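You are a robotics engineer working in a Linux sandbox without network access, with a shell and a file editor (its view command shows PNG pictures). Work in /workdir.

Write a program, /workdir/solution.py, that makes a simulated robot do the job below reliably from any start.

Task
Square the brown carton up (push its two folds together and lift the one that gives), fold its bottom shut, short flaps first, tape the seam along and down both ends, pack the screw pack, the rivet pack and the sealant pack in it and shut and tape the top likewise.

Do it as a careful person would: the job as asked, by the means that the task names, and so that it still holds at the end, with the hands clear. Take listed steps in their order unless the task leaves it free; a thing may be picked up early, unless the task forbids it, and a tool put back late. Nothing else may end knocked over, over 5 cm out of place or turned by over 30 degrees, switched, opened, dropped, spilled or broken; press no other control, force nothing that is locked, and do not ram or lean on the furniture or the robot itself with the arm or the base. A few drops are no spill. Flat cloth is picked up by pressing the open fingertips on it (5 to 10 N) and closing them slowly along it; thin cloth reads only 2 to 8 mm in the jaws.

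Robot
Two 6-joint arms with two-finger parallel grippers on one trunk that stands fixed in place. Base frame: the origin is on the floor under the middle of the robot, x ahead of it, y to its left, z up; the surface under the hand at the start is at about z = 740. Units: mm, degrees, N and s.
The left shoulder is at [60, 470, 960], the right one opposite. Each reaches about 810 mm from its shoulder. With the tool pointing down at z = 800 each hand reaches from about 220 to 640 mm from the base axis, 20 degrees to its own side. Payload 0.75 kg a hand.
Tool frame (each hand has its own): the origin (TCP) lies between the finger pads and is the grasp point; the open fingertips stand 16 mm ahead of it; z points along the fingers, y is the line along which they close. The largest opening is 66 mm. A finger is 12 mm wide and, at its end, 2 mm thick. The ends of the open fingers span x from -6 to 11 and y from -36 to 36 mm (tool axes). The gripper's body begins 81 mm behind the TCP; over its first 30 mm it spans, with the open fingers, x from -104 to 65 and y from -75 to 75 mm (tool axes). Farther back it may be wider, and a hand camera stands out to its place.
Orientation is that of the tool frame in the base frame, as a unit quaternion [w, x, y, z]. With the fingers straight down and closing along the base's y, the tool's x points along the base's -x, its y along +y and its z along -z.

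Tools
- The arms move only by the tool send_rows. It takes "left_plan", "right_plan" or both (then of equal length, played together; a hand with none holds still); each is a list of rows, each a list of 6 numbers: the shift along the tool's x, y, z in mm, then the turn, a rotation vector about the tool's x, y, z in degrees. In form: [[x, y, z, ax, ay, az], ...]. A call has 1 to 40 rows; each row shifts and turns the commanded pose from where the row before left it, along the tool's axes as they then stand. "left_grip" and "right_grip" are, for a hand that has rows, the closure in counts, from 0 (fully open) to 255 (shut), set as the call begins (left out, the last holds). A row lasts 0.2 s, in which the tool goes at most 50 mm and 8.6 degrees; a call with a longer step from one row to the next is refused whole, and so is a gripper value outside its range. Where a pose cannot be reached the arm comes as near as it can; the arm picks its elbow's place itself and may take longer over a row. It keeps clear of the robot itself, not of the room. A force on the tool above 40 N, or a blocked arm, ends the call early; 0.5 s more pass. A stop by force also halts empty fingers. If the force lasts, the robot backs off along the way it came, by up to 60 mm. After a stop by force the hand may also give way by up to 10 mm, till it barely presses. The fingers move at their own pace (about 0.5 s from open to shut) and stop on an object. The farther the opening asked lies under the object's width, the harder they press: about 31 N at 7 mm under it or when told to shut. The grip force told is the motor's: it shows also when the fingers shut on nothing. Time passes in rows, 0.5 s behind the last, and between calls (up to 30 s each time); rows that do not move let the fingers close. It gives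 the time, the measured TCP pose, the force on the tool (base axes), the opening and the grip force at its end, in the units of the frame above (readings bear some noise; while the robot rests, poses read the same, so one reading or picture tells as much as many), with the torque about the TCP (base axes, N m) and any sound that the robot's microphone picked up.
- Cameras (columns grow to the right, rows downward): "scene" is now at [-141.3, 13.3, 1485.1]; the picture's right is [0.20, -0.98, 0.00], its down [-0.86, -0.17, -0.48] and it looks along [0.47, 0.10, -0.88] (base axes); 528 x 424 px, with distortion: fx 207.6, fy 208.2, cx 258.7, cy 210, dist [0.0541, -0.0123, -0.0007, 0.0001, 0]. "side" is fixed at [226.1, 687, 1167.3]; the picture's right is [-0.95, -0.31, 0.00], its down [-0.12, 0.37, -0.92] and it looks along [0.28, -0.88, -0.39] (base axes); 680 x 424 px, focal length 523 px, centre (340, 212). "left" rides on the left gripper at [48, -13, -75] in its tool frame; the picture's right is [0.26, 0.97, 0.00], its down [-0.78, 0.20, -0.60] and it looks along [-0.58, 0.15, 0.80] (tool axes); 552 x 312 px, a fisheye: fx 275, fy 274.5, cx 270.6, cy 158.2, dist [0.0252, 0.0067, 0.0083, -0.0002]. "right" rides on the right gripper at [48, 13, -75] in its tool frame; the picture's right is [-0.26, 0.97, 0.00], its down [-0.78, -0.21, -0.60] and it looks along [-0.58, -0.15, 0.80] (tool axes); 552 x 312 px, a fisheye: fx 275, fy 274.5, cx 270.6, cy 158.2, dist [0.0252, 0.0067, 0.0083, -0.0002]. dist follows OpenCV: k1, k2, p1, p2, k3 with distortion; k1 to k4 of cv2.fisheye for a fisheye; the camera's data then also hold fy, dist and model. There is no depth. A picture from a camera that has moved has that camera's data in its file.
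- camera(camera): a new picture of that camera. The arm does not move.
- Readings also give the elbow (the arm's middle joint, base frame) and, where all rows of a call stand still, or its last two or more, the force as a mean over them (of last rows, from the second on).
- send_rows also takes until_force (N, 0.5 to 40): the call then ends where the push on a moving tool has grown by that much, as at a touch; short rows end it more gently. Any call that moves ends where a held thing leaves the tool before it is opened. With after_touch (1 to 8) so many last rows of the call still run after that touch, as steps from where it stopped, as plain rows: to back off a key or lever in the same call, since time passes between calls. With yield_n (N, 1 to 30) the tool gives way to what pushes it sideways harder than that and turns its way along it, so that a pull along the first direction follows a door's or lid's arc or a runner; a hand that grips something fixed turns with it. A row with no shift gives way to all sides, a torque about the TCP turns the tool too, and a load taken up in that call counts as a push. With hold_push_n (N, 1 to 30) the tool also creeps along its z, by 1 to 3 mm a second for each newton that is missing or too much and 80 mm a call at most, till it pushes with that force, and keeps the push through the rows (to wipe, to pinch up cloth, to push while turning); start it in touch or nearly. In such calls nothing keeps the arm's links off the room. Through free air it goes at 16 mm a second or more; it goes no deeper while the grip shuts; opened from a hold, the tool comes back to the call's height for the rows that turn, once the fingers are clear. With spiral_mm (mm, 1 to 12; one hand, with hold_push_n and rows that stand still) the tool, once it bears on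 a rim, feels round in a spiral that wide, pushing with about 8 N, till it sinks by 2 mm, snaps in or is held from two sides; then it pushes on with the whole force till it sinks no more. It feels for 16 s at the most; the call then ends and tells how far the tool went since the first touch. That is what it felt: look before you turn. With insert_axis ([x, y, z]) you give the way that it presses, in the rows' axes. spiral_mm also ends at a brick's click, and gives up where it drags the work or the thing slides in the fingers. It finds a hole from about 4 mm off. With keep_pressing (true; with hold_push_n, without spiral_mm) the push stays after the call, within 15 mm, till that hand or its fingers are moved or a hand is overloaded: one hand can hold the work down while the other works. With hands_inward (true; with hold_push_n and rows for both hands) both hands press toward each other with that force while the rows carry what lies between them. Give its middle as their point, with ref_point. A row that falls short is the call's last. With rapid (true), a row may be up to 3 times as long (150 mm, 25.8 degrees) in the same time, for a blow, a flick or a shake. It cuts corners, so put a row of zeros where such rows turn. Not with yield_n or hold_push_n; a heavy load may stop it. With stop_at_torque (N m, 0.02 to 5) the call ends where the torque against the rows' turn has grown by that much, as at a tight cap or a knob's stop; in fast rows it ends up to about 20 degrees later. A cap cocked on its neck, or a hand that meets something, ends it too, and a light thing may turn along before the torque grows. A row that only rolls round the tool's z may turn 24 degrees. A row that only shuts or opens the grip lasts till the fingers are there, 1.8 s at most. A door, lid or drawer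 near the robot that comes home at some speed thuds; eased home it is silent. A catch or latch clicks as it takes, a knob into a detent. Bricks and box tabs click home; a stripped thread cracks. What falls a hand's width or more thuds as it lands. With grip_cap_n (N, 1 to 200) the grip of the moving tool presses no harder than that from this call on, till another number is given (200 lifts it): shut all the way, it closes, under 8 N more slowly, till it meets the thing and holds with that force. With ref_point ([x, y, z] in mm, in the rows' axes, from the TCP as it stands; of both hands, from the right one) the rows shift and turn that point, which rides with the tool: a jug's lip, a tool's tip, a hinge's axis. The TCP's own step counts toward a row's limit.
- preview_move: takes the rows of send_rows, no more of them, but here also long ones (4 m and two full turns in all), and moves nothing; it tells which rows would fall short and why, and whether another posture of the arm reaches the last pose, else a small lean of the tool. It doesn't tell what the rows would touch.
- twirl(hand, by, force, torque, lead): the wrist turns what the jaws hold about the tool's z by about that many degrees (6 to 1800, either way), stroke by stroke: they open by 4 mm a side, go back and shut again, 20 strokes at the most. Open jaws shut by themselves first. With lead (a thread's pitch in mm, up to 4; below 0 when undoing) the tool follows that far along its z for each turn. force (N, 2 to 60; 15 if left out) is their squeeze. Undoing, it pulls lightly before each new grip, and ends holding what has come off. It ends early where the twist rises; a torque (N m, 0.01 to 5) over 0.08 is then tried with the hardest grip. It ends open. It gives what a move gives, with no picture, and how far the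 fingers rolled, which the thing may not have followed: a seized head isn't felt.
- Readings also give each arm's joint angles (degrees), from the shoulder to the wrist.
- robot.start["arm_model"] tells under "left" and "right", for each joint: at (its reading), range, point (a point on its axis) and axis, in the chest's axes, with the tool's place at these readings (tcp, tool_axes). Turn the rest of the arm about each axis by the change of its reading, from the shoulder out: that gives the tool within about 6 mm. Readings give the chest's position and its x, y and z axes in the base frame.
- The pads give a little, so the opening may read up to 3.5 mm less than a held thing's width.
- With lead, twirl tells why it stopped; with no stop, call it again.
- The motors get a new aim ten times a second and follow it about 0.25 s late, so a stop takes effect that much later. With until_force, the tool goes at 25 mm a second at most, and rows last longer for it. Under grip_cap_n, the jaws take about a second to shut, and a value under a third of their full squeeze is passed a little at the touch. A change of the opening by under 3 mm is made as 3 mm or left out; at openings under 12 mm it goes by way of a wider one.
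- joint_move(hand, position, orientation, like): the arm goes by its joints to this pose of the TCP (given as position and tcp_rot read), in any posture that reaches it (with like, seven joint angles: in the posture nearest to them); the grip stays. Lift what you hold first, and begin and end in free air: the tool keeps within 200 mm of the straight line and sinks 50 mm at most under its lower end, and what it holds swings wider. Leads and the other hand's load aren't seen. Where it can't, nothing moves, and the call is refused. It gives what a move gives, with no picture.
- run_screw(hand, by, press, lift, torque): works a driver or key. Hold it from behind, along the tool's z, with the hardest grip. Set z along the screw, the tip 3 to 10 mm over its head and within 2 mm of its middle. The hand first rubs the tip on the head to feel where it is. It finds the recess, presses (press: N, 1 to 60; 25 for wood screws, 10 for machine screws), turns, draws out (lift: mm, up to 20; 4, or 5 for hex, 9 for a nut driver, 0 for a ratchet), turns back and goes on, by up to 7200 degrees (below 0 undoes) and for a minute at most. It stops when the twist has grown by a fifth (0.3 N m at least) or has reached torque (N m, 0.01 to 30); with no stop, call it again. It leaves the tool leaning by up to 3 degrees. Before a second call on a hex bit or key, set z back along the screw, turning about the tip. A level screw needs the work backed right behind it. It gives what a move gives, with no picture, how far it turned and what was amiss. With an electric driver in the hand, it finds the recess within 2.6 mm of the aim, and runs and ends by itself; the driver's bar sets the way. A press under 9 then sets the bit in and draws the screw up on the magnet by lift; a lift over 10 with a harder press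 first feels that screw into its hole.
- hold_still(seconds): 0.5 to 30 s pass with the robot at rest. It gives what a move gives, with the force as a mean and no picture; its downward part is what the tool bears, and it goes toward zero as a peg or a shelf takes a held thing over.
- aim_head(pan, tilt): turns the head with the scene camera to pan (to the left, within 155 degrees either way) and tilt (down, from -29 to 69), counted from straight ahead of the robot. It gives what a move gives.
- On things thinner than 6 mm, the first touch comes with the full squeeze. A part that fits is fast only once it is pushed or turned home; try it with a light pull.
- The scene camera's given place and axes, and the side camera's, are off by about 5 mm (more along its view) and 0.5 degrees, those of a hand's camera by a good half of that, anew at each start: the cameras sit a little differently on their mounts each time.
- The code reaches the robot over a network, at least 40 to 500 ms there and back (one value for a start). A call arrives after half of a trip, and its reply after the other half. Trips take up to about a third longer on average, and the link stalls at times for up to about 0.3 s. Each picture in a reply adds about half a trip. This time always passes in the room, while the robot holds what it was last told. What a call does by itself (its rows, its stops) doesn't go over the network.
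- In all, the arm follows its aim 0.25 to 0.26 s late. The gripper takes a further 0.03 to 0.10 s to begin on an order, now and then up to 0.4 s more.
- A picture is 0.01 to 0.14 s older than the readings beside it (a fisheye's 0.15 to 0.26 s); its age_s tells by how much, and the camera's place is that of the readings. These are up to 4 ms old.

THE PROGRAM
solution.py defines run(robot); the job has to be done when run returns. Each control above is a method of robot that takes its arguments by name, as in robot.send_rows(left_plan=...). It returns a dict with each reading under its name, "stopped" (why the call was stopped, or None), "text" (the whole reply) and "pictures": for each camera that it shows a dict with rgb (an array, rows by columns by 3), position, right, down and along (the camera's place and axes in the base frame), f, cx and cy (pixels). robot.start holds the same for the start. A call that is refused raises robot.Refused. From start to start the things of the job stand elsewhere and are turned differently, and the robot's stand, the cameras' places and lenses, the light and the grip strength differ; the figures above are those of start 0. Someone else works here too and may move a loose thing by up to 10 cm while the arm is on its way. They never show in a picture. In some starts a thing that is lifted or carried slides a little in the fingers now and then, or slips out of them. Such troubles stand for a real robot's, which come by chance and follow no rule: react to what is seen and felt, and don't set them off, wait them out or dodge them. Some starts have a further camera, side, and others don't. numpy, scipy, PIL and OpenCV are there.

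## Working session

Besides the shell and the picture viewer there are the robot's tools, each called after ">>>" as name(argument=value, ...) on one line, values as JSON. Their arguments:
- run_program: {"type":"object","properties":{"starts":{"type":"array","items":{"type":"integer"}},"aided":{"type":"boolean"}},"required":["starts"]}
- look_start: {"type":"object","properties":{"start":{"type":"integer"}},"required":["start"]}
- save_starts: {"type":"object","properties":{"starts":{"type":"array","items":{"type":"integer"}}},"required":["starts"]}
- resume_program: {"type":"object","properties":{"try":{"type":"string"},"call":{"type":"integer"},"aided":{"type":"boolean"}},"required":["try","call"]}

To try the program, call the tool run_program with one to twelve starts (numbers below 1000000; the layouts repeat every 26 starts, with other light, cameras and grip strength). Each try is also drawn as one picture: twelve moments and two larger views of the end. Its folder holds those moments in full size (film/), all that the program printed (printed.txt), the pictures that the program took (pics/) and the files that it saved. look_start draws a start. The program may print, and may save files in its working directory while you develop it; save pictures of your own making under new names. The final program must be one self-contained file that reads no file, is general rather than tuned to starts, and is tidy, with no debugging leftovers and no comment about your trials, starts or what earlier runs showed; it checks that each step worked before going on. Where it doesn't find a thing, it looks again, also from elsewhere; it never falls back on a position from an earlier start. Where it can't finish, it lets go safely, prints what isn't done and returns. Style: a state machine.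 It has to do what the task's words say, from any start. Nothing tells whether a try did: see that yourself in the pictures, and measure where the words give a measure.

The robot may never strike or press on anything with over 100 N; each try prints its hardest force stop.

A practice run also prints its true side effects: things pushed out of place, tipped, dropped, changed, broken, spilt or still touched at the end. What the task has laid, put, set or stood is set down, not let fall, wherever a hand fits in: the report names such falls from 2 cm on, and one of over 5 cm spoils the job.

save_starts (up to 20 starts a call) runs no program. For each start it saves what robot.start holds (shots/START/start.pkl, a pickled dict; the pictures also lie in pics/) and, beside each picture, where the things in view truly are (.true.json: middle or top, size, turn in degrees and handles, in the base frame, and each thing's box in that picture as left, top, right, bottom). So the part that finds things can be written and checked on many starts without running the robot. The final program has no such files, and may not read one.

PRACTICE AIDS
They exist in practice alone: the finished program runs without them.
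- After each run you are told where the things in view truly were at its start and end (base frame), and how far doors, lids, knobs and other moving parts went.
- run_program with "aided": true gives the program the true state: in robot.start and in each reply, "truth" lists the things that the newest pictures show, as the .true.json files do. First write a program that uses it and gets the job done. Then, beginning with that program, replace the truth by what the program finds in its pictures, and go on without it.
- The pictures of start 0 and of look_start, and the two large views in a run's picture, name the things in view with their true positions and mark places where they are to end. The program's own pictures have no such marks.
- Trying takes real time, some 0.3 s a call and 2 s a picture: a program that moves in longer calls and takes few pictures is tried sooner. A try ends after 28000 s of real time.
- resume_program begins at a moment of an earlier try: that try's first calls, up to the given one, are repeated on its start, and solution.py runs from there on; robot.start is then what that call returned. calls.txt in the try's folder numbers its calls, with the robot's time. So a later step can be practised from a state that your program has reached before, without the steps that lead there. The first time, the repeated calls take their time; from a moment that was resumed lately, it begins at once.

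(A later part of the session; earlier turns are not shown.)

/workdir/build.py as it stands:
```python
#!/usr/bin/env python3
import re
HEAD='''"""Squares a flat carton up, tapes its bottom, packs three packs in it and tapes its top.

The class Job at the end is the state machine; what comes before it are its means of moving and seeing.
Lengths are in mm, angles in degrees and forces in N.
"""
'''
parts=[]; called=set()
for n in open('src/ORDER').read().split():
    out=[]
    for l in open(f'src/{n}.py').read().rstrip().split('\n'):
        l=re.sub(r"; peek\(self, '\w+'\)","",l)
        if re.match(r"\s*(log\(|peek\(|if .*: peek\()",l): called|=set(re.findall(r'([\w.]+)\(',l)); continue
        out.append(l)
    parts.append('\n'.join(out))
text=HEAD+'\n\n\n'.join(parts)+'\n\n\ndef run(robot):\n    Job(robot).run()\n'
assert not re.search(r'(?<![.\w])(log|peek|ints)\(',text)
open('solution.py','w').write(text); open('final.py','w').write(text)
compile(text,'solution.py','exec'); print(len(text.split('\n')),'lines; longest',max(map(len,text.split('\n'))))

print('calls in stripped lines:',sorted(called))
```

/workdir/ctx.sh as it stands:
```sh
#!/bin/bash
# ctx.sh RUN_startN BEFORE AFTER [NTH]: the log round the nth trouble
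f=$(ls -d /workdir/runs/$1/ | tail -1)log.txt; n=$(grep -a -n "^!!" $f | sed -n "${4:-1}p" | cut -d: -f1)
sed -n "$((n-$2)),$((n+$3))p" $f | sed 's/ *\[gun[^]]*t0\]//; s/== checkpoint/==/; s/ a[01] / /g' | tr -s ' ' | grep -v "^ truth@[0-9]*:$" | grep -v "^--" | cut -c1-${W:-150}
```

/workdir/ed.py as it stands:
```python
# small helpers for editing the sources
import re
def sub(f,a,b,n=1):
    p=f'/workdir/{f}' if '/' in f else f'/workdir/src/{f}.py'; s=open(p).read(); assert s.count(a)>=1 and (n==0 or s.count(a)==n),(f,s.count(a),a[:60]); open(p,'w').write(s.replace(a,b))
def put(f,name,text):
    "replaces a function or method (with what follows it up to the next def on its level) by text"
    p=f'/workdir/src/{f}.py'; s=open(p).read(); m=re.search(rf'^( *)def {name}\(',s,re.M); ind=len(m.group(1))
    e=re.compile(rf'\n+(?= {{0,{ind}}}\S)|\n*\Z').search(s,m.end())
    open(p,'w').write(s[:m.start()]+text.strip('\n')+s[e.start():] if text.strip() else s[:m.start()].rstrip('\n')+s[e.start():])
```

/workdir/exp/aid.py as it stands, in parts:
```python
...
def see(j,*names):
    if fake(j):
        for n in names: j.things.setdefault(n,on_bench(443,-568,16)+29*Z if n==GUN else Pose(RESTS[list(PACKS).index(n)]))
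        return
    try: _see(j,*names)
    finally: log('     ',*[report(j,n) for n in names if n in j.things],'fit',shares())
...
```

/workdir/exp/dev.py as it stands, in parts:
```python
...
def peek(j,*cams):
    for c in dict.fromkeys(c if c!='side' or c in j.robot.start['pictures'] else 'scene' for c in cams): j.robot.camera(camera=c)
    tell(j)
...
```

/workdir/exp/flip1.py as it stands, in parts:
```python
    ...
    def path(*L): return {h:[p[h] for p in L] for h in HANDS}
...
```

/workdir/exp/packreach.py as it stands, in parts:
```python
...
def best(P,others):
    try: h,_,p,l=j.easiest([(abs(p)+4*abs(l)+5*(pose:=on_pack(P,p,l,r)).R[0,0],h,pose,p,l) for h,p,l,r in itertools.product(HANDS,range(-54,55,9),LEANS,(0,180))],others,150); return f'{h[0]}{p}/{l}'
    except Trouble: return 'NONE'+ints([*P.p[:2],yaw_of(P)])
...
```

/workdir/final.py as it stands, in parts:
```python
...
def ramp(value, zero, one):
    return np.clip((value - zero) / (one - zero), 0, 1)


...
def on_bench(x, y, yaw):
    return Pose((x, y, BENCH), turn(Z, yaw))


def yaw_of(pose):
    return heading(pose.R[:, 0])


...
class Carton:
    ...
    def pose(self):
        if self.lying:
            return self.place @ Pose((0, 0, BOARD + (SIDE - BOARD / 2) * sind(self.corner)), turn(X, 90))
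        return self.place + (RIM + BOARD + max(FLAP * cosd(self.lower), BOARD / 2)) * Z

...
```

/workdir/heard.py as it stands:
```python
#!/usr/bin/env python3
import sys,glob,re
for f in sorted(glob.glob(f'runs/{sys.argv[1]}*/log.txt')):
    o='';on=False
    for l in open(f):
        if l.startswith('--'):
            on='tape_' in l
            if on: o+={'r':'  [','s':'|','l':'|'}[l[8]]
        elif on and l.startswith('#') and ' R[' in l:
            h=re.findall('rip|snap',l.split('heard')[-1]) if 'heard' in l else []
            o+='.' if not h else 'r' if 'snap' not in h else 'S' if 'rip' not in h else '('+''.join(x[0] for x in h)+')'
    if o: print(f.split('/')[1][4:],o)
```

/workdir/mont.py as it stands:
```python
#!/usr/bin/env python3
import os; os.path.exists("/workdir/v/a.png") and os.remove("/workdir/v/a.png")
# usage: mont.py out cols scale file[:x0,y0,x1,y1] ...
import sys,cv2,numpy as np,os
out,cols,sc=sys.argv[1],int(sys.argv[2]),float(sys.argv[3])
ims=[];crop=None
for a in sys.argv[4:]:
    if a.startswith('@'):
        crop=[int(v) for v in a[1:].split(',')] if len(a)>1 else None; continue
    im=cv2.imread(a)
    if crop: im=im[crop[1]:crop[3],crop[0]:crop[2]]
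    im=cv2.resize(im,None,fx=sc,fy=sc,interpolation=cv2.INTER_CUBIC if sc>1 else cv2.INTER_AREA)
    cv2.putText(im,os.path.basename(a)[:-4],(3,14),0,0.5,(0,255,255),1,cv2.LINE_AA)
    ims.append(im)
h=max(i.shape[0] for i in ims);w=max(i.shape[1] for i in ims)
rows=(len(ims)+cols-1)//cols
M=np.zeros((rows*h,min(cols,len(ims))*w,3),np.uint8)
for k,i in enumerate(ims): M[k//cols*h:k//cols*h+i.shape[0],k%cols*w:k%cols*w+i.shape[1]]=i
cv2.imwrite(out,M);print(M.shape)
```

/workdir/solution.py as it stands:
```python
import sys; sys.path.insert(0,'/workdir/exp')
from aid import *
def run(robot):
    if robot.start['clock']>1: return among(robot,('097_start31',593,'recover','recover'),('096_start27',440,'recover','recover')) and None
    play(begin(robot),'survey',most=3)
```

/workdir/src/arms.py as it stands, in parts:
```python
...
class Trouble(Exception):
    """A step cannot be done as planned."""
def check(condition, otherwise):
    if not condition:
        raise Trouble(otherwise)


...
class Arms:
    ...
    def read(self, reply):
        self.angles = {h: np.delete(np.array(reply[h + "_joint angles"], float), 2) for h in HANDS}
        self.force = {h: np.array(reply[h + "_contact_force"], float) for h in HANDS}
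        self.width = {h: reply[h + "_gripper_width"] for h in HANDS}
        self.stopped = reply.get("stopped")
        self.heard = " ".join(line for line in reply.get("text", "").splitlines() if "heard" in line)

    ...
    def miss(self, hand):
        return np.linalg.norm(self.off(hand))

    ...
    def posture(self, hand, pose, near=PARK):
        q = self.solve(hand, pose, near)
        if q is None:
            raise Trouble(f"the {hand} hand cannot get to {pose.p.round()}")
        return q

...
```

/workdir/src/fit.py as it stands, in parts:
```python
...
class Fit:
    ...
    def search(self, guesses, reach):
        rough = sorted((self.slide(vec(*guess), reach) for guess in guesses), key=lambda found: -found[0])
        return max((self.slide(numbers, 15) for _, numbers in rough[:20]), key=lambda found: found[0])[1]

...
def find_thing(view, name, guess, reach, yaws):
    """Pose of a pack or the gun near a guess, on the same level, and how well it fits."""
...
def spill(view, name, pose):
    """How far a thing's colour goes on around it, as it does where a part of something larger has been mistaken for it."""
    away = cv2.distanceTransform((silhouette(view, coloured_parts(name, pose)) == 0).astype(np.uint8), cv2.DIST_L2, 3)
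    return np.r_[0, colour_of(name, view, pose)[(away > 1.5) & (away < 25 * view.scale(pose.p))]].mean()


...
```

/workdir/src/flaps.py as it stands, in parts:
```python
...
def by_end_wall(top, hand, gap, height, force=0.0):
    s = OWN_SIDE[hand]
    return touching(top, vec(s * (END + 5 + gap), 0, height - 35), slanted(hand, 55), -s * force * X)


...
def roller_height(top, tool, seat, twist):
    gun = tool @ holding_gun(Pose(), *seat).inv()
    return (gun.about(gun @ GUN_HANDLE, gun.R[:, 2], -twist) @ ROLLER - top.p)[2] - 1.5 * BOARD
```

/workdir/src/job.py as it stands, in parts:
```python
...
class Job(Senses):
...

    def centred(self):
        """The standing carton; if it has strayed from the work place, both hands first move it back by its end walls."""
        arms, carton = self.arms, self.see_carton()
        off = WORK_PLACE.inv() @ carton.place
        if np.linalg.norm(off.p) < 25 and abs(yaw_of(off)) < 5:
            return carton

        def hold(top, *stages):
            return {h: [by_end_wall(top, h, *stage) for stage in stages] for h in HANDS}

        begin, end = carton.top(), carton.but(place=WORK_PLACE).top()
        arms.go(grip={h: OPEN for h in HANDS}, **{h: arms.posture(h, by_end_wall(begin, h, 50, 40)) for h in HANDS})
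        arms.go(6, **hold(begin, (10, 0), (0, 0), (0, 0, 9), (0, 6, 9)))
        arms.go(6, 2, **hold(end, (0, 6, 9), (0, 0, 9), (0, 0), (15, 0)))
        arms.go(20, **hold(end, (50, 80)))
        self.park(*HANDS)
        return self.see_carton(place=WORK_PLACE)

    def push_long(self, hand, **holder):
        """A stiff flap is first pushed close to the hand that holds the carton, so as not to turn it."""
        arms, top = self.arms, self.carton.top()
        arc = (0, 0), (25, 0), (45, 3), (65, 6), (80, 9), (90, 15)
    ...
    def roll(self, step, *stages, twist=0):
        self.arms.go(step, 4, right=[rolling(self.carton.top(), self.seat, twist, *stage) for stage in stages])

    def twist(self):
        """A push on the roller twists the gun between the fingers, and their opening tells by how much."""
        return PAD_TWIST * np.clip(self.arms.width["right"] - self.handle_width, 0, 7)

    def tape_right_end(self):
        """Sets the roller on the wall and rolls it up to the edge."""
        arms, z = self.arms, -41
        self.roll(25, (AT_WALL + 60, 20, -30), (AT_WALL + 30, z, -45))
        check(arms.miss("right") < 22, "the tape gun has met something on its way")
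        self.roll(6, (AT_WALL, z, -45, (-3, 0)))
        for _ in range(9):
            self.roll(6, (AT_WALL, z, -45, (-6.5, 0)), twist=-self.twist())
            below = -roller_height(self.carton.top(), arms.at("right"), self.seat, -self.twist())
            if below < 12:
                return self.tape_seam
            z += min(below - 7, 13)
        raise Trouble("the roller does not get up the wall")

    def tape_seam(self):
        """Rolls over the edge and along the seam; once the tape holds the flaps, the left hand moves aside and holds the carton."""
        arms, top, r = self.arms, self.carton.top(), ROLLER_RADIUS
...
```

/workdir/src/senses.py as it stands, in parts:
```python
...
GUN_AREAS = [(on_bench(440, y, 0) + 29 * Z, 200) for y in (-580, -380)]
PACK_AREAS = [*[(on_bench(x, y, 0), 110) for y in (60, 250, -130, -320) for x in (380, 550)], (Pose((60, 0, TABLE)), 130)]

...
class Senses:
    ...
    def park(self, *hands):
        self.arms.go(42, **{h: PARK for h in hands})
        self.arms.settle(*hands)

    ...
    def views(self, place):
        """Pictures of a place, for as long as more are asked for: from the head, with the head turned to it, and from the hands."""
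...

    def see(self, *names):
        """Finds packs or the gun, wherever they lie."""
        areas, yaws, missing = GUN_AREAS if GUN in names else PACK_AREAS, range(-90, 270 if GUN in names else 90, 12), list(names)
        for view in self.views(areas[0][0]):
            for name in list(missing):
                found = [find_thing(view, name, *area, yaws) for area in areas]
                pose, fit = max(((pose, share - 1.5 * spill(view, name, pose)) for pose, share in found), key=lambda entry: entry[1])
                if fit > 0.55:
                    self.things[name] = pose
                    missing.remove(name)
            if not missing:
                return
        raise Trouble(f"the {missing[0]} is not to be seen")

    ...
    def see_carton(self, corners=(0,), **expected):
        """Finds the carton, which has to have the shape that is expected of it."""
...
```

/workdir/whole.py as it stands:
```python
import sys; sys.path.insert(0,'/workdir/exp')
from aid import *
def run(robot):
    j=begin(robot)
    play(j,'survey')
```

```bash
cd /workdir && sed -i 's/grep -n "^!!"/grep -a -n "^!!"/' ctx.sh && ./ctx.sh 105_start228 42 32
```

```text
== 169 after fold_left
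#170 t365 L[283 -97 978] e[-2 0 1] F[-2 7 -1] w55
 truth@171: [carton 308 -192 876 y-72 t90] lbf=56 lw=87 rw=87
#172 t367 L[284 -98 979] e[0 -1 2] F[-3 7 0] w2
#173 t368 R[494 -171 962] e[0 -2 3] F[3 1 0] w30
#174 t370 R[506 -201 1048] e[2 -1 0] F[-3 -2 -3] w30
#175 t376 R[441 -358 1057] e[0 1 2] F[7 -1 1] w52
#176 t378 R[424 -306 1004] e[1 0 0] F[6 -1 0] w52
#177 t384 L[283 -100 979] e[-2 -3 2] F[0 4 3] w2 R[426 -238 928] e[1 1 2] F[1 2 6] w52
 truth@178: [carton 307 -194 876 y-71 t90] ftf=3 lbf=56 lw=88 rbf=108 rw=88
#179 t386 R[453 -322 1008] e[-1 0 3] F[-7 0 -1] w52
 truth@180: [carton 307 -194 876 y-71 t90] ftf=3 lbf=56 lw=87 rbf=55 rw=87
 carton [398 -165] y-71 c88 moved [-2 -1 0] fit 0.89 err [-1 12 0 1]
#181 t388 L[283 -101 977] e[-2 -3 -1] F[2 -1 -1] w30
#182 t390 L[261 -51 1019] e[-6 -4 -4] F[2 -6 0] w30
== 183 after fold_right
 truth@184: [carton 307 -194 876 y-71 t90] lbf=56 lw=87 rbf=55 rw=87
 carton [399 -165] y-71 c88 moved [0 0 0] fit 0.88 err [0 12 0 1]
#185 t393 L[268 -63 978] e[-3 -1 1] F[-3 4 0] w48 R[528 -272 978] e[0 1 6] F[4 0 2] w48
#186 t397 L[285 -112 935] e[-3 -1 -2] F[1 2 4] w48 R[510 -222 935] e[-1 2 3] F[2 0 5] w48
#187 t401 L[301 -107 944] e[5 2 3] F[-4 5 8] w16 R[505 -220 945] e[-1 5 7] F[4 2 10] w16
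#188 t403 L[308 -107 943] e[8 1 7] a3 F[-2 -2 12] w3 R[500 -223 941] e[-2 3 7] a2 F[2 4 22] w4
 truth@189: Kbf=43 [carton 313 -194 877 y-73 t90] fbf=46 lbf=94 lw=90 rbf=107 rw=90
#190 t405 R[502 -225 946] e[-2 0 4] F[-7 -1 -2] w3
#191 t406 R[504 -225 949] e[-1 0 7] F[-4 -1 2] w16
#192 t408 R[497 -296 988] e[0 0 1] F[3 0 -2] w16
#193 t411 R[494 -159 1003] e[-1 1 -2] F[4 0 -1] w0
#194 t419 L[269 -115 942] e[-24 -6 0] a2 F[-3 -3 10] w3 R[467 -243 948] e[7 -2 4] a2 F[12 3 14] w0
#195 t420 L[271 -114 943] e[-26 -6 -3] a3 F[-8 8 2] w3
#196 t421 L[272 -116 946] e[-25 -7 0] a3 F[-7 5 2] w15
#197 t424 L[304 -37 987] e[-1 0 -4] F[3 -5 -1] w16
#198 t426 L[312 -102 1008] e[-2 1 1] F[-4 9 -2] w66
#199 t430 L[339 -98 957] e[-32 -14 9] a3 F[-7 4 29] w66
== 200 after fold_long
#201 t436 R[373 -471 1175] e[-1 -1 0] F[4 0 3] w0
#206 t442 R[411 -172 1008] e[-1 -3 7] F[-6 -5 -2] w66
#209 t446 R[372 -469 1177] e[-2 1 2] F[4 0 4] w66
 312, in keep_shut 124, in see_carton
!! dev.Trouble: the carton is not as it should be
 truth@211: Kbf=19 [carton 327 -154 876 y-88 t90] fbf=38 lbf=105 lw=89 rbf=85 rw=89
== 212 after keep_shut
#213 t449 L[369 -82 938] e[-1 2 -9] F[0 -2 2] w66 R[371 -469 1177] e[-3 1 2] F[4 0 3] w66
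#214 t452 L[355 -40 1067] e[-1 0 -3] F[0 1 -2] w66
#215 t456 L[371 469 1174] e[-3 -1 -1] F[4 0 2] w66
 recognise fold_lon:5981/0.60 fold_lon:6806/0.93 fold_lon:6780/0.86 fold_lon:6022/0.67 shut_aga:6000/0.60
 truth@216: Kbf=19 [carton 334 -148 876 y-91 t90] fbf=26 rbf=84 rw=90
== 217 after recover
 truth@218: Kbf=19 [carton 334 -148 876 y-91 t90] fbf=26 rbf=84 rw=90
 carton [432 -146] y-91 c91 moved [0 0 0] fit 0.92 err [-4 14 0 1]
#219 t464 L[432 42 939] e[-4 0 -1] F[1 0 3] w66 R[428 -336 937] e[0 1 3] F[1 1 1] w66
#220 t468 L[435 -7 900] e[0 1 -6] F[-2 14 -2] w66 R[429 -289 897] e[0 -2 -4] F[2 -10 -3] w66
#221 t473 L[347 -14 895] e[-6 -1 -5] F[4 -6 -2] w66 R[449 -306 899] e[0 1 4] F[-5 0 1] w66
#222 t475 L[341 23 976] e[0 2 -4] F[4 -5 -3] w66 R[457 -339 975] e[-2 1 0] F[0 0 -2] w66
#223 t480 L[372 471 1177] e[-2 1 2] F[-1 1 -3] w66 R[371 -470 1176] e[-3 0 1] F[0 0 -3] w66
 truth@224: Kbf=19 [carton 365 -170 876 y-74 t90] fbf=25 rbf=84 rw=90
 carton [460 -142] y-74 c91 moved [4 62 -2] fit 0.87 err [0 15 0 1]
#225 t488 L[336 -34 980] e[-2 -2 3] F[-2 5 1] w48 R[582 -256 973] e[-1 1 1] F[10 1 0] w48
#226 t491 L[351 -85 935] e[-2 -2 -1] F[1 -1 6] w48 R[569 -206 936] e[0 0 4] F[2 0 5] w48
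#227 t495 L[358 -82 944] e[-3 -1 3] F[-5 6 7] w16 R[561 -202 945] e[-3 6 8] F[5 2 8] w16
#228 t497 L[362 -83 945] e[-3 -4 8] a2 F[-4 -2 10] w3 R[558 -204 941] e[-2 4 7] F[1 3 17] w3
 truth@229: Kbf=45 [carton 369 -173 878 y-72 t90] fbf=46 ftf=3 lbf=91 lw=88 rbf=106 rw=88
#230 t499 R[559 -204 945] e[-3 3 3] F[-5 1 -2] w3
#231 t500 R[560 -204 947] e[-2 4 5] F[-5 -1 1] w16
#232 t502 R[549 -277 986] e[-1 2 -1] F[8 0 -2] w16
 333, in fold_long 305, in push_long 172, in go 141, in move
!! dev.Trouble: the right hand cannot get to [ 591. -262. 1004.]
 truth@234: Kbf=23 [carton 365 -175 878 y-74 t90] fbf=49 ftf=4 lbf=88 lw=89 rbf=86 rw=89
== 235 after fold_long
```

```bash
cd /workdir && grep -a "tape \[\|roller\|seat \[\|^-- tape_right\|^-- fold_top\|^-- shut\|recognise" runs/105_start240/log.txt | tr -s ' ' | cut -c1-120 | awk '/roller/{printf "%s", $0; next}{print}' | sed 's/ roller//g'; ./heard.py 105 | grep -A7 240 | cut -c1-260 | head -12; echo; for r in runs/105_start*; do echo -n "${r#runs/105_start}: "; grep -a -B7 "checkpoint.*after fold_long" $r/log.txt | grep -a "L\[.*R\[.* w0$" | sed 's/^#[0-9]* t[0-9]* L\[[^]]*\] //; s/R\[[^]]*\]//; s/ a[0-9]//g; s/ w[0-9]*//g' | tr '\n' '|'; echo; done
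```

```text
 seat [57.2 0.3 8.2 1. -0.1] 0.96921074
 seat [-1. 3. -0.5 0.1 0. ] 0.937001
-- tape_right_end
 [-23 4 0 2] [-24 6 2 2] [-14 6 4 2] [-8 6 6 2] [-7 6 8 2] [-11 8 8 5] [-22 12 10 5] [-21 14 12 5] [-25 15 14 5] [-42 18 16 5] [-49 20 16 5] seat [-2.1 15.1 0.5 0.4 1.2] 0.9283655
 recognise True:2427/0.94 False:2338/0.89
 tape [173 177 175 159] [110 108 106 104] [236 234 236]
 tape [154 152 144 127] [110 110 111 115] [111 99 98]
-- shut_again
 seat [56.7 -0.8 8.7 1.1 -0.3] 0.96779996
 seat [-0.1 2.2 -0.3 -0.1 -0.3] 0.9380858
-- tape_right_end
 [-23 4 0 2] [-20 5 2 2] [-12 6 4 2] [-10 6 6 2] [-7 6 8 2] [-16 8 8 5] [-22 11 10 5] [-23 14 12 5] [-24 15 14 5] [-38 19 16 5] [-52 20 16 5] seat [-0.1 25.3 1.7 0.2 1.1] 0.93182826
 recognise True:2459/0.93 False:2374/0.88
 tape [165 173 173 164] [112 110 109 105] [231 231 231]
 tape [153 152 145 130] [111 110 111 114] [282 281 277]
-- fold_top
 seat [57.6 0.8 8. 1. -0.7] 0.96541184
 seat [-3.2 7. -2.6 0.5 0.7] 0.93581206
-- tape_right_end
 [-19 2 0 2] [-19 5 2 2] [-13 5 4 2] [-8 5 6 2] [-5 6 8 2] [-13 8 8 5] [-16 10 10 5] [-23 14 12 5] [-23 15 14 5] [-46 20 16 5] seat [-2.1 15.3 -2.1 0.6 1.3] 0.9273006
 recognise True:1567/0.93 False:1502/0.90
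 tape [174 170 171 155] [113 111 111 111] [243 240 238]
 tape [167 171 171 165] [110 110 109 109] [96 97 103]
-- shut_again
 seat [57.3 -0.3 7.1 1. -0. ] 0.9726814
 seat [-0.1 1.1 -0.2 0.4 0.4] 0.9335211
-- tape_right_end
 [-23 4 0 2] [-21 5 2 2] [-14 6 4 2] [-14 7 6 2] [-12 8 8 2] [-14 12 10 2] [-14 12 12 2] [-14 14 14 2] [-32 17 16 2] [-39 20 18 2] [-46 20 18 2] seat [ 0.9 9.1 -0.3 0.4 1.1] 0.92579234
 recognise True:1578/0.93 False:1507/0.90
 tape [171 174 176 161] [111 111 111 106] [246 245 244]
 tape [164 169 171 169] [110 110 110 109] [95 97 100]
-- shut_again
 seat [57.8 1.8 7.5 1.1 -0.4] 0.9681454
 seat [-0.5 3.6 -0.6 0.3 0.4] 0.93537503
-- tape_right_end
 [-23 4 0 2] [-19 5 2 2] [-14 6 4 2] [-9 6 6 2] [-5 6 8 2] [-20 9 8 5] [-23 10 10 5] [-27 14 12 5] [-40 17 14 5] [-47 17 14 5] seat [ 0. 12.6 -0.1 0.6 1.2] 0.92387146
 recognise True:1571/0.93 False:1499/0.89
 tape [169 175 172 156] [112 112 112 112] [243 241 242]
 tape [166 171 173 167] [111 110 110 109] [100 95 114]
start240   [......r|rrr|........r.r..S.  [....rrr|rrr|........(sr).r..S.  [......|rrr|........r.r.S.  [......|rrr|........r.r..S.  [......|rrr|.......(sr).r(sr).S.
start242   [..r.r.r|rrr|......r.r..S.  [..r..r|rrr|.....r.r.(sr).S.
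start31   [..r.r.r|.rr|........r.r..S.  [..(rsr).(sr).|.rr|.......r.r(sr).S.

224: e[-2 -2 4] F[3 -6 10]  e[-2 1 -1] F[2 2 17]|e[1 0 5] F[5 -10 5]  e[-2 1 -1] F[1 1 15]|
225: 
226: e[-5 -3 5] F[2 -3 8]  e[-2 -1 0] F[2 0 16]|e[6 0 7] F[4 -7 8]  e[-3 4 0] F[-1 3 14]|
227: e[-1 -3 3] F[4 -6 8]  e[-3 -2 -2] F[2 1 17]|e[3 1 4] F[4 -8 6]  e[-3 0 -2] F[0 2 12]|
228: e[-24 -6 0] F[-3 -3 10]  e[7 -2 4] F[12 3 14]|
229: e[-1 -2 8] F[4 -8 8]  e[-1 0 1] F[3 0 16]|e[0 -2 8] F[3 -8 9]  e[-3 3 1] F[1 1 17]|
230: e[-6 -1 1] F[3 -5 8]  e[0 -1 -2] F[0 -1 14]|e[1 0 4] F[4 -8 6]  e[-2 2 -2] F[2 2 12]|
231: e[1 -5 5] F[4 -7 9]  e[-2 2 0] F[1 2 17]|e[4 -4 5] F[5 -9 7]  e[-3 2 1] F[-1 1 19]|
232: e[0 -2 3] F[3 -5 9]  e[1 0 2] F[3 -1 17]|e[3 0 2] F[2 -5 7]  e[-4 6 3] F[2 1 16]|
240: e[-1 0 5] F[3 -2 7]  e[-4 2 0] F[1 1 14]|e[4 0 5] F[4 -8 6]  e[-1 3 0] F[2 2 14]|
242: e[0 -1 5] F[1 -2 6]  e[-1 -1 -1] F[2 1 14]|e[4 2 4] F[4 -6 7]  e[-3 4 -1] F[0 2 14]|
31: e[-2 -4 3] F[4 -7 7]  e[-3 5 3] F[3 3 18]|e[4 -1 3] F[6 -10 8]  e[-3 5 2] F[0 2 20]|
```

View /workdir/runs/105_start240/film.png

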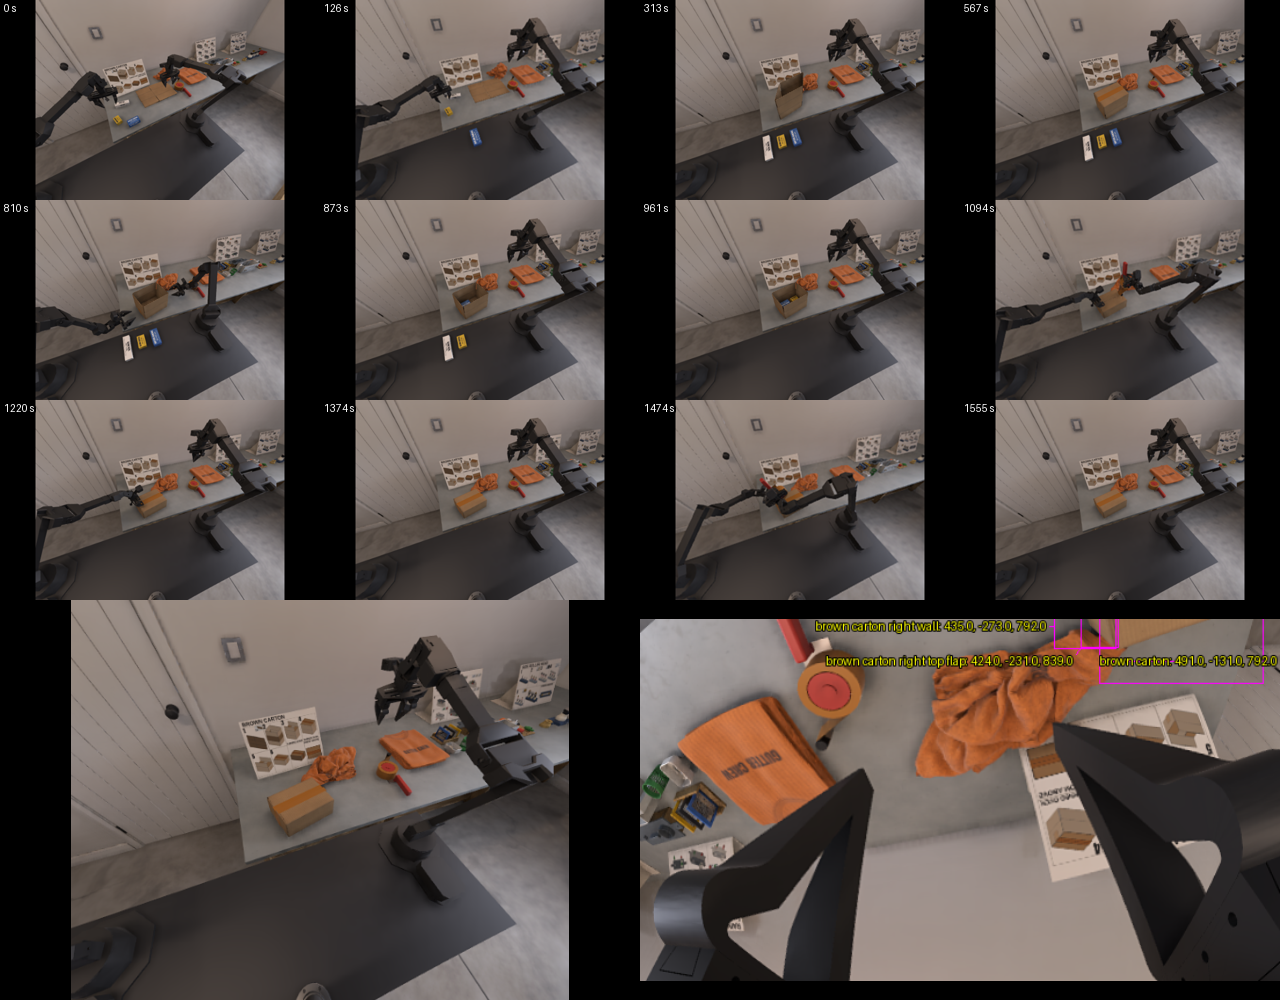

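```bash
cd /workdir && f() { grep -a -A14 "^-- tape_right_end" runs/$1/log.txt | grep -a "^#\|^-- tape" | tr -s ' ' | awk '/tape_right/{p=1;print "--";next}/tape_seam/{p=0}p' | cut -c1-90; }; f 105_start240 | head -26; echo; f 105_start31 | head -9;  ./heard.py 105 | cut -c1-100; ./heard.py 103 | cut -c1-130; cat exp/shirt.py | head -30
```

```text
--
#231 t472 R[488 -478 1001] e[0 2 4] a1 F[1 1 0] w22 g21
#232 t473 R[480 -446 998] e[0 4 1] a0 F[5 -2 -9] w22 g21
#233 t474 R[480 -444 998] e[0 6 1] a1 F[6 -4 -6] w22 g21
#234 t475 R[477 -442 1006] e[-2 9 -3] a1 F[3 -4 -9] w23 g21
#235 t476 R[475 -440 1017] e[-4 11 -6] a2 F[1 -3 -9] w24 g21
#236 t478 R[476 -440 1030] e[-4 11 -5] a2 F[1 -4 -9] w25 g21
#237 t479 R[476 -440 1040] e[-4 10 -4] a2 F[1 -3 -9] w26 g21 heard: rip
--
#319 t657 R[487 -477 999] e[0 2 3] a1 F[1 -1 0] w22 g21
#320 t659 R[478 -446 997] e[0 4 1] a0 F[3 -3 -9] w22 g21
#321 t660 R[478 -444 998] e[-1 6 2] a1 F[5 -5 -9] w23 g21
#322 t661 R[475 -442 1004] e[-3 9 -5] a2 F[2 -2 -9] w24 g21
#323 t662 R[475 -441 1017] e[-4 9 -5] a1 F[1 -4 -11] w26 g21 heard: rip
#324 t663 R[475 -442 1030] e[-3 9 -4] a1 F[2 -3 -10] w28 g21 heard: rip
#325 t665 R[476 -447 1043] e[-3 4 -4] a1 F[2 -6 -11] w30 g20 heard: rip
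--
#526 t1078 R[475 -475 917] e[-3 1 2] a0 F[-2 1 0] w22 g21
#527 t1080 R[470 -443 916] e[-1 3 1] a1 F[2 -2 -4] w22 g22
#528 t1081 R[470 -439 916] e[-2 7 1] a2 F[2 -4 -4] w22 g21
#529 t1082 R[470 -437 926] e[-1 9 -2] a2 F[4 -3 -10] w23 g21
#530 t1083 R[471 -438 939] e[-1 9 -2] a2 F[5 -4 -10] w24 g22
#531 t1084 R[470 -438 952] e[-1 9 -1] a2 F[3 -4 -11] w24 g21
--
#611 t1263 R[478 -471 912] e[-1 1 0] a0 F[-2 2 -1] w22 g20
#612 t1264 R[471 -439 908] e[-1 3 -3] a1 F[3 -2 -8] w22 g21

--
#243 t549 R[496 -466 997] e[1 -2 1] a0 F[1 0 -1] w22 g21
#244 t551 R[486 -437 991] e[1 -2 -6] a1 F[5 -4 -8] w22 g21
#245 t552 R[486 -433 991] e[0 2 -5] a1 F[6 -6 -7] w22 g21 heard: rip
#246 t553 R[484 -430 1003] e[-1 5 -6] a1 F[4 -4 -10] w23 g22
#247 t554 R[483 -430 1015] e[-2 5 -8] a1 F[0 -4 -9] w24 g21 heard: rip
#248 t556 R[485 -429 1030] e[0 6 -5] a1 F[1 -4 -10] w25 g20
#249 t557 R[486 -431 1039] e[0 5 -4] a1 F[2 -5 -8] w26 g20 heard: rip
--
start224   [.r..rr|rrr|..r.r.r....S  [..rr.r|rrr|..r.r.r(sr).S.
start226   [..r..r|rrr|......r.r..S.  [..r..r|rrr|..r.r.(sr).S.
start227   [..rr.r|rrr|..r..r...S  [..rr.r|rrr|..r.r.r(sr)..S
start229   [..rr.r|rrr|..r.r...S.  [..rr.r|rrr|..rr...(sr).S.
start230   [...r..|rrr|.r.r....S  [..rr.r|rrr|.rrr.(sr)..S
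start231   [.r.r.r|rrr|..r.r.r...S  [..rr.r|rrr|..r.r.r(sr)..S
start232   [..r.r.|rrr|.r.r.r...S.  [..r(srsr)r.|rrr|.....r..r(sr).S.
start240   [......r|rrr|........r.r..S.  [....rrr|rrr|........(sr).r..S.  [......|rrr|........r.r.S.
start242   [..r.r.r|rrr|......r.r..S.  [..r..r|rrr|.....r.r.(sr).S.
start31   [..r.r.r|.rr|........r.r..S.  [..(rsr).(sr).|.rr|.......r.r(sr).S.
import sys,json; sys.path.insert(0,'/workdir/exp')
from aid import *
T=[]
for s in range(26):
    d=pickle.load(open(f'/workdir/shots/{s}/start.pkl','rb')); v=View(d['pictures']['scene'])
    P=on_bench(560,-420,0); C=2.0
    m=v.ground_map(v.rgb,P+25*Z,(170,190),C)[::-1,::-1].copy()
    px=lambda p:(int((190-(p[1]-P.p[1]))/C),int((170-(p[0]-P.p[0]))/C))
    cv2.polylines(m,[np.array([px(FLAT_PLACE@(x,y,0)) for x,y in((-122,-137),(294,-137),(294,137),(-122,137))])],True,(0,255,0))
    for y in(-26,26): cv2.circle(m,px(FLAT_PLACE@(312,y,0)),4,(0,0,255),-1)
    cv2.putText(m,str(s),(2,14),0,.5,(255,255,0),1); T.append(m)
T+=[T[0]*0]*2
cv2.imwrite('/workdir/v/a.png',np.vstack([np.hstack(T[k:k+7]) for k in range(0,28,7)])[...,::-1])
```

```bash
cd /workdir && ls runs/105_start240/p*_right.png | sed 's/.*\/p//; s/_right.png//' | tr '\n' ' '; echo; ls runs/105_start240/p*_scene.png | sed 's/.*\/p//; s/_scene.png//' | head -22 | tr '\n' ' '; echo; sed -n '/^-- shift_flat/,/^-- square/p' runs/105_start240/log.txt | grep -a -v "^#\|^==\|^--" | tr -s ' ' | cut -c1-110; grep -a -B3 "tape \[" runs/105_start240/log.txt | grep -a -o "^#[0-9]* t[0-9]* [LR]" | tr '\n' ' '
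```

```text
029 032 035 038 041 044 052 055 090 093 213 216 224 229 267 283 301 304 312 317 356 370 394 397 414 422 425 442 450 453 470 508 511 519 524 560 576 594 597 604 609 645 659 677 680 688 693 729 743 
006 007 046 048 067 086 107 109 110 116 117 123 124 130 131 146 156 163 170 182 186 205 
 truth@109: [carton 565 -321 742 y-89 t0]
 tap [474 -690 769 -6] fit 0.95 0.95
[-122.5 213.4 0. ] 8.761825316872859
 truth@116: [carton 470 -158 742 y-89 t0]
 tap [474 -690 769 -6] fit 0.95 0.0
[-28.3 54.5 0. ] 8.574900672626768
 truth@123: [carton 446 -109 742 y-89 t0]
 tap [474 -690 769 -6] fit 0.95 0.95
[-3. 5.5 0. ] 9.131589285399343
 truth@130: [carton 448 -107 742 y-84 t0]
 tap [474 -690 769 -5] fit 0.95 1.0
[-14.1 3.5 0. ] 4.039739350095601
#278 t576 L #279 t577 L #280 t578 L #281 t581 R #284 t586 R #364 t758 L #367 t762 L #368 t766 R #371 t770 R #571 t1181 L #572 t1183 L #573 t1184 L #574 t1188 R #577 t1192 R #653 t1361 L #656 t1365 L #657 t1368 R #660 t1373 R #737 t1542 L #740 t1546 L #741 t1549 R #744 t1554 R 
```

```bash
cd /workdir && cat > exp/rightwall.py <<'E'
import sys,re,glob
for f in sorted(sum((glob.glob(f'/workdir/runs/{r}*/log.txt') for r in sys.argv[1:]),[])):
    t=open(f,errors='ignore').read()
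    for m in re.findall(r'-- tape_right_end\n(.*?)\n== ',t,re.S):
        o=[]
        for l in m.split('\n'):
            g=re.search(r'e\[(\S+) (\S+) (\S+)\].*F\[(\S+) (\S+) (\S+)\] w(\d+)',l)
            if g: ex,ey,ez,fx,fy,fz,w=map(int,g.groups()); o.append(f"{round(.95*ey-.31*ex)}/{w}{'r' if 'rip' in l else ''}")
        print(f.split('/')[-2][4:],' '.join(o))
E
python3 exp/rightwall.py 105; ./mont.py v/a.png 3 0.7 runs/105_start240/p283_right.png runs/105_start240/p576_right.png runs/105_start240/p743_right.png runs/105_start240/p109_scene.png runs/105_start240/p116_scene.png runs/105_start240/p130_scene.png
```

```text
start224 -1/22 0/22r 1/22 3/22 3/22r 5/22r
start224 2/22 -1/22 0/22r 3/22r 4/22 4/22r
start226 -3/22 0/22 2/22r 6/23 6/24 5/24r
start226 1/22 1/22 4/22r 8/23 8/24 8/24r
start227 2/22 1/22 2/22r 4/22r 5/22 5/22r
start227 0/22 1/22 2/22r 3/22r 4/22 4/22r
start229 2/22 2/22 2/22r 5/22r 6/23 6/23r
start229 0/22 1/22 2/22r 5/22r 5/22 5/23r
start230 -2/22 0/22 1/22 3/22r 3/22 4/22
start230 -1/22 -1/22 2/22r 3/22r 5/22 4/22r
start231 -2/22 0/22r 0/22 2/22r 3/22 3/22r
start231 -5/22 0/22 1/22r 2/22r 2/22 2/22r
start232 0/22 0/22 0/22r 5/23 5/23r 4/24
start232 1/22 -1/22 2/22r 6/23r 7/24r 6/25
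start240 2/22 4/22 6/22 9/23 12/24 12/25 11/26r
start240 2/22 4/22 6/23 9/24 10/26r 9/28r 5/30r
start240 2/22 3/22 7/22 9/23 9/24 9/24
start240 1/22 3/22 5/22 9/22 9/23 9/24
start240 1/22 4/22 7/22 10/23 10/24 9/24
start242 0/22 1/22 5/22r 9/24 9/25r 8/26 6/27r
start242 -3/22 1/22 6/22r 7/23 6/24 6/24r
start31 -2/22 -2/22 2/22r 5/23 5/24r 6/25 5/26r
start31 -3/22 -2/22 3/22r 6/23 6/24r 3/25
(594, 1158, 3)
```

View /workdir/v/a.png

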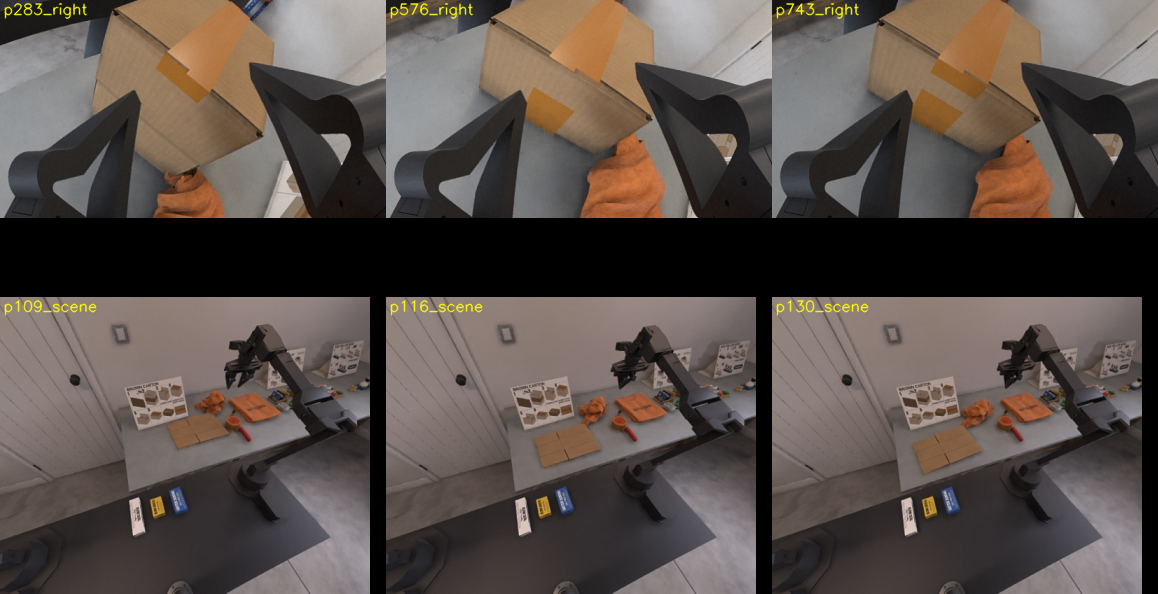

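```bash
cd /workdir && cat > /tmp/e1.py <<'E'
import sys; sys.path.insert(0,'/workdir')
from ed import *
put('job','tape_right_end','''    def tape_right_end(self):
        """Presses the roller on the wall until that bears against it or tape is heard, and then rolls it up to the edge."""
        arms, top, x, z = self.arms, self.carton.top(), AT_WALL, -41
        self.roll(25, (x + 60, 20, -30), (x + 30, z, -45))
        check(arms.miss("right") < 22, "the tape gun has met something on its way")
        self.roll(6, (x, z, -45, (-3, 0)))
        stuck = "rip" in arms.heard
        for _ in range(13):
            self.roll(6, (x, z, -45, (-6.5, 0)), twist=-self.twist())
            slack, below = -arms.off("right") @ top.R[:, 0], -roller_height(top, arms.at("right"), self.seat, -self.twist())
            if below < 12:
                return self.tape_seam
            stuck = stuck or "rip" in arms.heard or slack < 3 or x < AT_WALL - 9
            x, z = (x, z + min(below - 7, 13)) if stuck else (x - 3.5, z)
        raise Trouble("the roller does not get up the wall")
''')
put('job','centred','''    def centred(self):
        """The standing carton, after it has been moved back to the work place if it has strayed."""
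        carton = self.see_carton()
        for _ in range(3):
            off = WORK_PLACE.inv() @ carton.place
            if np.linalg.norm(off.p) > 25 or abs(yaw_of(off)) > 5:
                self.carry(carton.top(), carton.but(place=WORK_PLACE).top())
                carton = self.see_carton(place=WORK_PLACE)
        return carton

    def carry(self, begin, end):
        """Both hands lift the carton by its end walls and set it down elsewhere."""
        def hold(step, swing, top, *stages):
            self.arms.go(step, swing, **{h: [by_end_wall(top, h, *stage) for stage in stages] for h in HANDS})

        self.arms.go(grip={h: OPEN for h in HANDS}, **{h: self.arms.posture(h, by_end_wall(begin, h, 50, 40)) for h in HANDS})
        hold(6, 7, begin, (10, 0), (0, 0), (0, 0, 12), (0, 16, 12))
        hold(6, 2, end, (0, 16, 12), (0, 0, 12), (0, 0), (15, 0)); peek(self, 'side')
        hold(20, 7, end, (50, 80)); peek(self, 'side')
        self.park(*HANDS)
''')
put('senses','see','''    def see(self, *names):
        """Finds packs or the gun, wherever they lie within reach."""
        for name in names:
            areas, yaws = (GUN_AREAS, range(-90, 270, 12)) if name == GUN else (PACK_AREAS, range(-90, 90, 12))
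            for view in self.views(self.things.get(name, areas[0][0])):
                found = [find_thing(view, name, *area, yaws) for area in areas]
                fits = [share - spill(view, name, pose) - ramp(pose.p[0], 660, 740) for pose, share in found]
                if max(fits) > 0.55:
                    self.things[name] = found[np.argmax(fits)][0]
                    break
            else:
                raise Trouble(f"the {name} is not to be seen")
''')
sub('senses','for x in (380, 550)]','for x in (550, 380)]')
E
python3 /tmp/e1.py; grep -n "def ramp" -A3 src/*.py; grep -n "def peek" -A8 exp/dev.py; cat exp/packreach.py; grep -a -h -c "" /dev/null; for r in runs/09[6-9]* runs/10[0-5]*; do [ -f $r/log.txt ] && grep -a -A3 "L\[.* 9[0-9][0-9]\].*w66 R\[.*w66" $r/log.txt >/dev/null; done; grep -a -h "^  *sea\| sea \[" runs/105*/log.txt | grep -a -o "sea \[[^]]*\]" | awk '$4<800' | sort -u | tr '\n' ' '
```

```text
src/view.py:83:def ramp(value, zero, one):
src/view.py-84-    return np.clip((value - zero) / (one - zero), 0, 1)
46:def peek(j,*cams):
47-    for c in dict.fromkeys(c if c!='side' or c in j.robot.start['pictures'] else 'scene' for c in cams): j.robot.camera(camera=c)
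48-    tell(j)
49-def tell(j):
50-    o=f'   truth@{j.robot.n}:'
51-    for n,t in sorted(j.robot.seen.items()):
52-        if 'now' in t and (abs(t['now'])>2.5 and short(n)!='Kw'): o+=f" {short(n)}={t['now']:.0f}"
53-        elif n in('brown carton','red tape gun'): o+=f" [{n.split()[-1]} {' '.join(str(int(x)) for x in t['centre'])} y{t['yaw']:.0f} t{t['tilt']:.0f}]"
54-    log(o)
import sys,os; sys.path.insert(0,'/workdir/exp'); os.chdir('/tmp/dry')
from aid import *
class Fake:
    Refused=KeyError; start=pickle.load(open('/workdir/shots/75/start.pkl','rb'))
j=begin(Fake()); rng=np.random.default_rng(0)
def tr(n):
    T={}
    for f in glob.glob(f'/workdir/shots/{n}/pics/*.true.json'):
        t=json.load(open(f)); T.update({x['name']:x for x in (t['things'] if isinstance(t,dict) else t)})
    return T
def best(P,others):
    try: h,_,p,l=j.easiest([(abs(p)+4*abs(l)+5*(pose:=on_pack(P,p,l,r)).R[0,0],h,pose,p,l) for h,p,l,r in itertools.product(HANDS,range(-54,55,9),LEANS,(0,180))],others,150); return f'{h[0]}{p}/{l}'
    except Trouble: return 'NONE'+ints([*P.p[:2],yaw_of(P)])
if __name__=='__main__':
  for n in range(26):
    T=tr(n); P={k:on_bench(*T[k]['centre'][:2],T[k]['yaw']+90) for k in PACKS if k in T}; o=[]
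    for k in sorted(P,key=lambda k:P[k].p[0]):
        p=P.pop(k); o.append(best(p,[pack_block(m,q) for m,q in P.items()]))
    print(n,*o,end=' | ')
0
sea [470 170 740 5] sea [471 170 740 5] sea [472 170 740 5] sea [473 170 740 5] sea [475 65 740 4] sea [475 66 740 4] sea [481 65 740 4] sea [482 65 740 4] sea [495 4 740 -31] sea [499 1 740 -32] sea [500 1 740 -31] sea [503 49 740 -56] sea [504 47 740 -56] sea [505 46 740 -56] sea [506 46 740 -56] sea [513 17 740 55] sea [513 17 740 56] sea [515 79 740 -19] sea [518 20 740 56] sea [519 21 740 56] sea [519 77 740 -19] sea [520 77 740 -19] sea [521 -37 740 83] sea [521 -37 740 84] sea [521 -39 740 84] sea [522 -38 740 83] sea [527 -25 740 75] sea [528 -25 740 75] sea [551 110 740 80] sea [551 111 740 80] sea [552 110 740 79] sea [552 111 740 79] sea [552 111 740 80] sea [564 131 740 -90] sea [564 132 740 -90] sea [570 132 740 -89] sea [576 -24 740 83] sea [576 -32 740 83] sea [577 -24 740 83] sea [577 -32 740 83] sea [601 113 740 19] sea [602 113 740 19] sea [606 113 740 18] sea [606 114 740 18] 
```

```bash
cd /workdir && cat > exp/packreach2.py <<'E'
import sys; sys.path.insert(0,'/workdir/exp')
from packreach import *
print(best(on_bench(603,-52,-94),[]))
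for y in (-80,0,80,160,240):
    for x in (560,600,640,680): print((x,y),*[best(on_bench(x,y,a),[])[:6].replace('NONE[','-')[:6] if 1 else '' for a in range(-90,90,30)],end=' | ')
    print()
E
time python3 exp/packreach2.py; grep -a -h "no longer where" -B2 runs/0[89]*/log.txt runs/10*/log.txt | grep -a close | tr -s ' ' | cut -c1-70
```

```text
r36/14
(560, -80) r27/0 r9/14 r-27/7 r-27/0 r-18/0 r-18/0 | (600, -80) r27/14 r0/28 r-18/2 r-36/0 r-27/0 r-27/0 | (640, -80) -6 -6 -6 r-54/7 r-36/0 r-45/0 | (680, -80) -6 -6 -6 -6 -6 -6 | 
(560, 0) l-36/1 l-36/0 l-36/0 l-36/- r-36/0 r-36/0 | (600, 0) -6 l-54/7 l-45/- -6 r-45/7 r-54/- | (640, 0) -6 -6 -6 -6 -6 -6 | (680, 0) -6 -6 -6 -6 -6 -6 | 
(560, 80) l-27/0 l-18/0 l-18/0 l-27/0 l-27/- l9/-14 | (600, 80) l-27/1 l-27/0 l-27/0 l-36/0 l-18/- l0/-28 | (640, 80) -6 l-45/0 l-36/0 l-54/- -6 -6 | (680, 80) -6 -6 -6 -6 -6 -6 | 
(560, 160) l-9/0 l-9/0 l-9/0 l-9/0 l-9/0 l0/-7 | (600, 160) l-27/0 l-18/0 l-18/0 l-18/0 l-27/0 l0/-14 | (640, 160) l-27/1 l-27/0 l-27/0 l-27/0 l-27/- l0/-28 | (680, 160) -6 l-45/7 l-36/0 l-45/0 -6 -6 | 
(560, 240) l0/0 l0/0 l0/0 l0/0 l0/0 l0/0 | (600, 240) l-9/0 l-9/0 l-9/0 l-9/0 l-9/0 l-27/0 | (640, 240) l-18/7 l-18/0 l-18/0 l-18/0 l-27/0 l0/-14 | (680, 240) l-9/21 l-36/0 l-27/0 l-27/0 l-36/- l-18/- | 
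 close riv [429 80 740 11] err [75 24 1] moved [0 0] fit 0.77
 close riv [421 230 740 2] err [44 61 -1] moved [0 0] fit 0.97
 140, in clear_bench 107, in take 89, in see_closely 18, in check
 close sea [535 5 740 2] err [3 -3 0] moved [0 0] fit 0.31
 140, in clear_bench 107, in take 89, in see_closely 18, in check
 close sea [537 5 740 2] err [5 -3 0] moved [0 0] fit 0.35
 140, in clear_bench 107, in take 89, in see_closely 18, in check
 close sea [536 6 740 2] err [4 -2 0] moved [0 0] fit 0.31
 140, in clear_bench 107, in take 89, in see_closely 18, in check
 close scr [345 114 740 81] err [96 -29 4] moved [0 0] fit 0.0 0.89
 140, in clear_bench 104, in take 90, in see_closely 18, in check
 close riv [421 275 740 -5] err [33 46 -4] moved [0 0] fit 0.16 0.91
 140, in clear_bench 104, in take 90, in see_closely 18, in check
 close scr [319 50 740 17] err [-38 90 4] moved [0 0] fit 0.0 0.67
 141, in clear_bench 108, in take 90, in see_closely 18, in check
 close scr [321 150 740 29] err [49 -1 0] moved [0 0] fit 0.16 0.97
 141, in clear_bench 105, in take 90, in see_closely 18, in check
 close sea [527 -32 740 76] err [-49 44 12] moved [0 0] fit 0.0 0.0
 141, in clear_bench 105, in take 90, in see_closely 18, in check
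 close riv [466 213 740 14] err [64 4 0] moved [0 0] fit 0.11 1.0
 141, in clear_bench 105, in take 90, in see_closely 18, in check
 close sea [527 -25 740 75] err [-72 29 -8] moved [0 0] fit 0.0 0.21
 141, in clear_bench 105, in take 92, in see_closely 18, in check
 close riv [378 189 740 2] err [51 12 -1] moved [0 0] fit 0.02 1.0
 141, in clear_bench 108, in take 92, in see_closely 18, in check
real	0m6.122s
user	0m6.130s
sys	0m0.095s
```

```bash
cd /workdir && for r in 105_start232 105_start240 106_start27; do ls -ltr --time-style=+%H:%M runs/$r | awk 'NR==2{print $6,$7} END{print $6,$7}' | tr '\n' ' '; echo; done; cp whole.py solution.py; ./dry.py 2>&1 | tail -3; ./build.py | tail -12
```

```text
00:00 film.png 10:29 film 
00:00 film.png 11:21 film 
00:00 film.png 11:46 film 
TypeError: unsupported operand type(s) for @: 'NoneType' and 'Pose'

dry ok, time 7
1725 lines; longest 169
calls in stripped lines: ['.mean', '.sum', 'arms.at', 'colours.values', 'covered', 'gain', 'getattr', 'inside', 'int', 'ints', 'log', 'map', 'peek', 'roller_height', 'room', 'self.twist', 'str', 'support']
```

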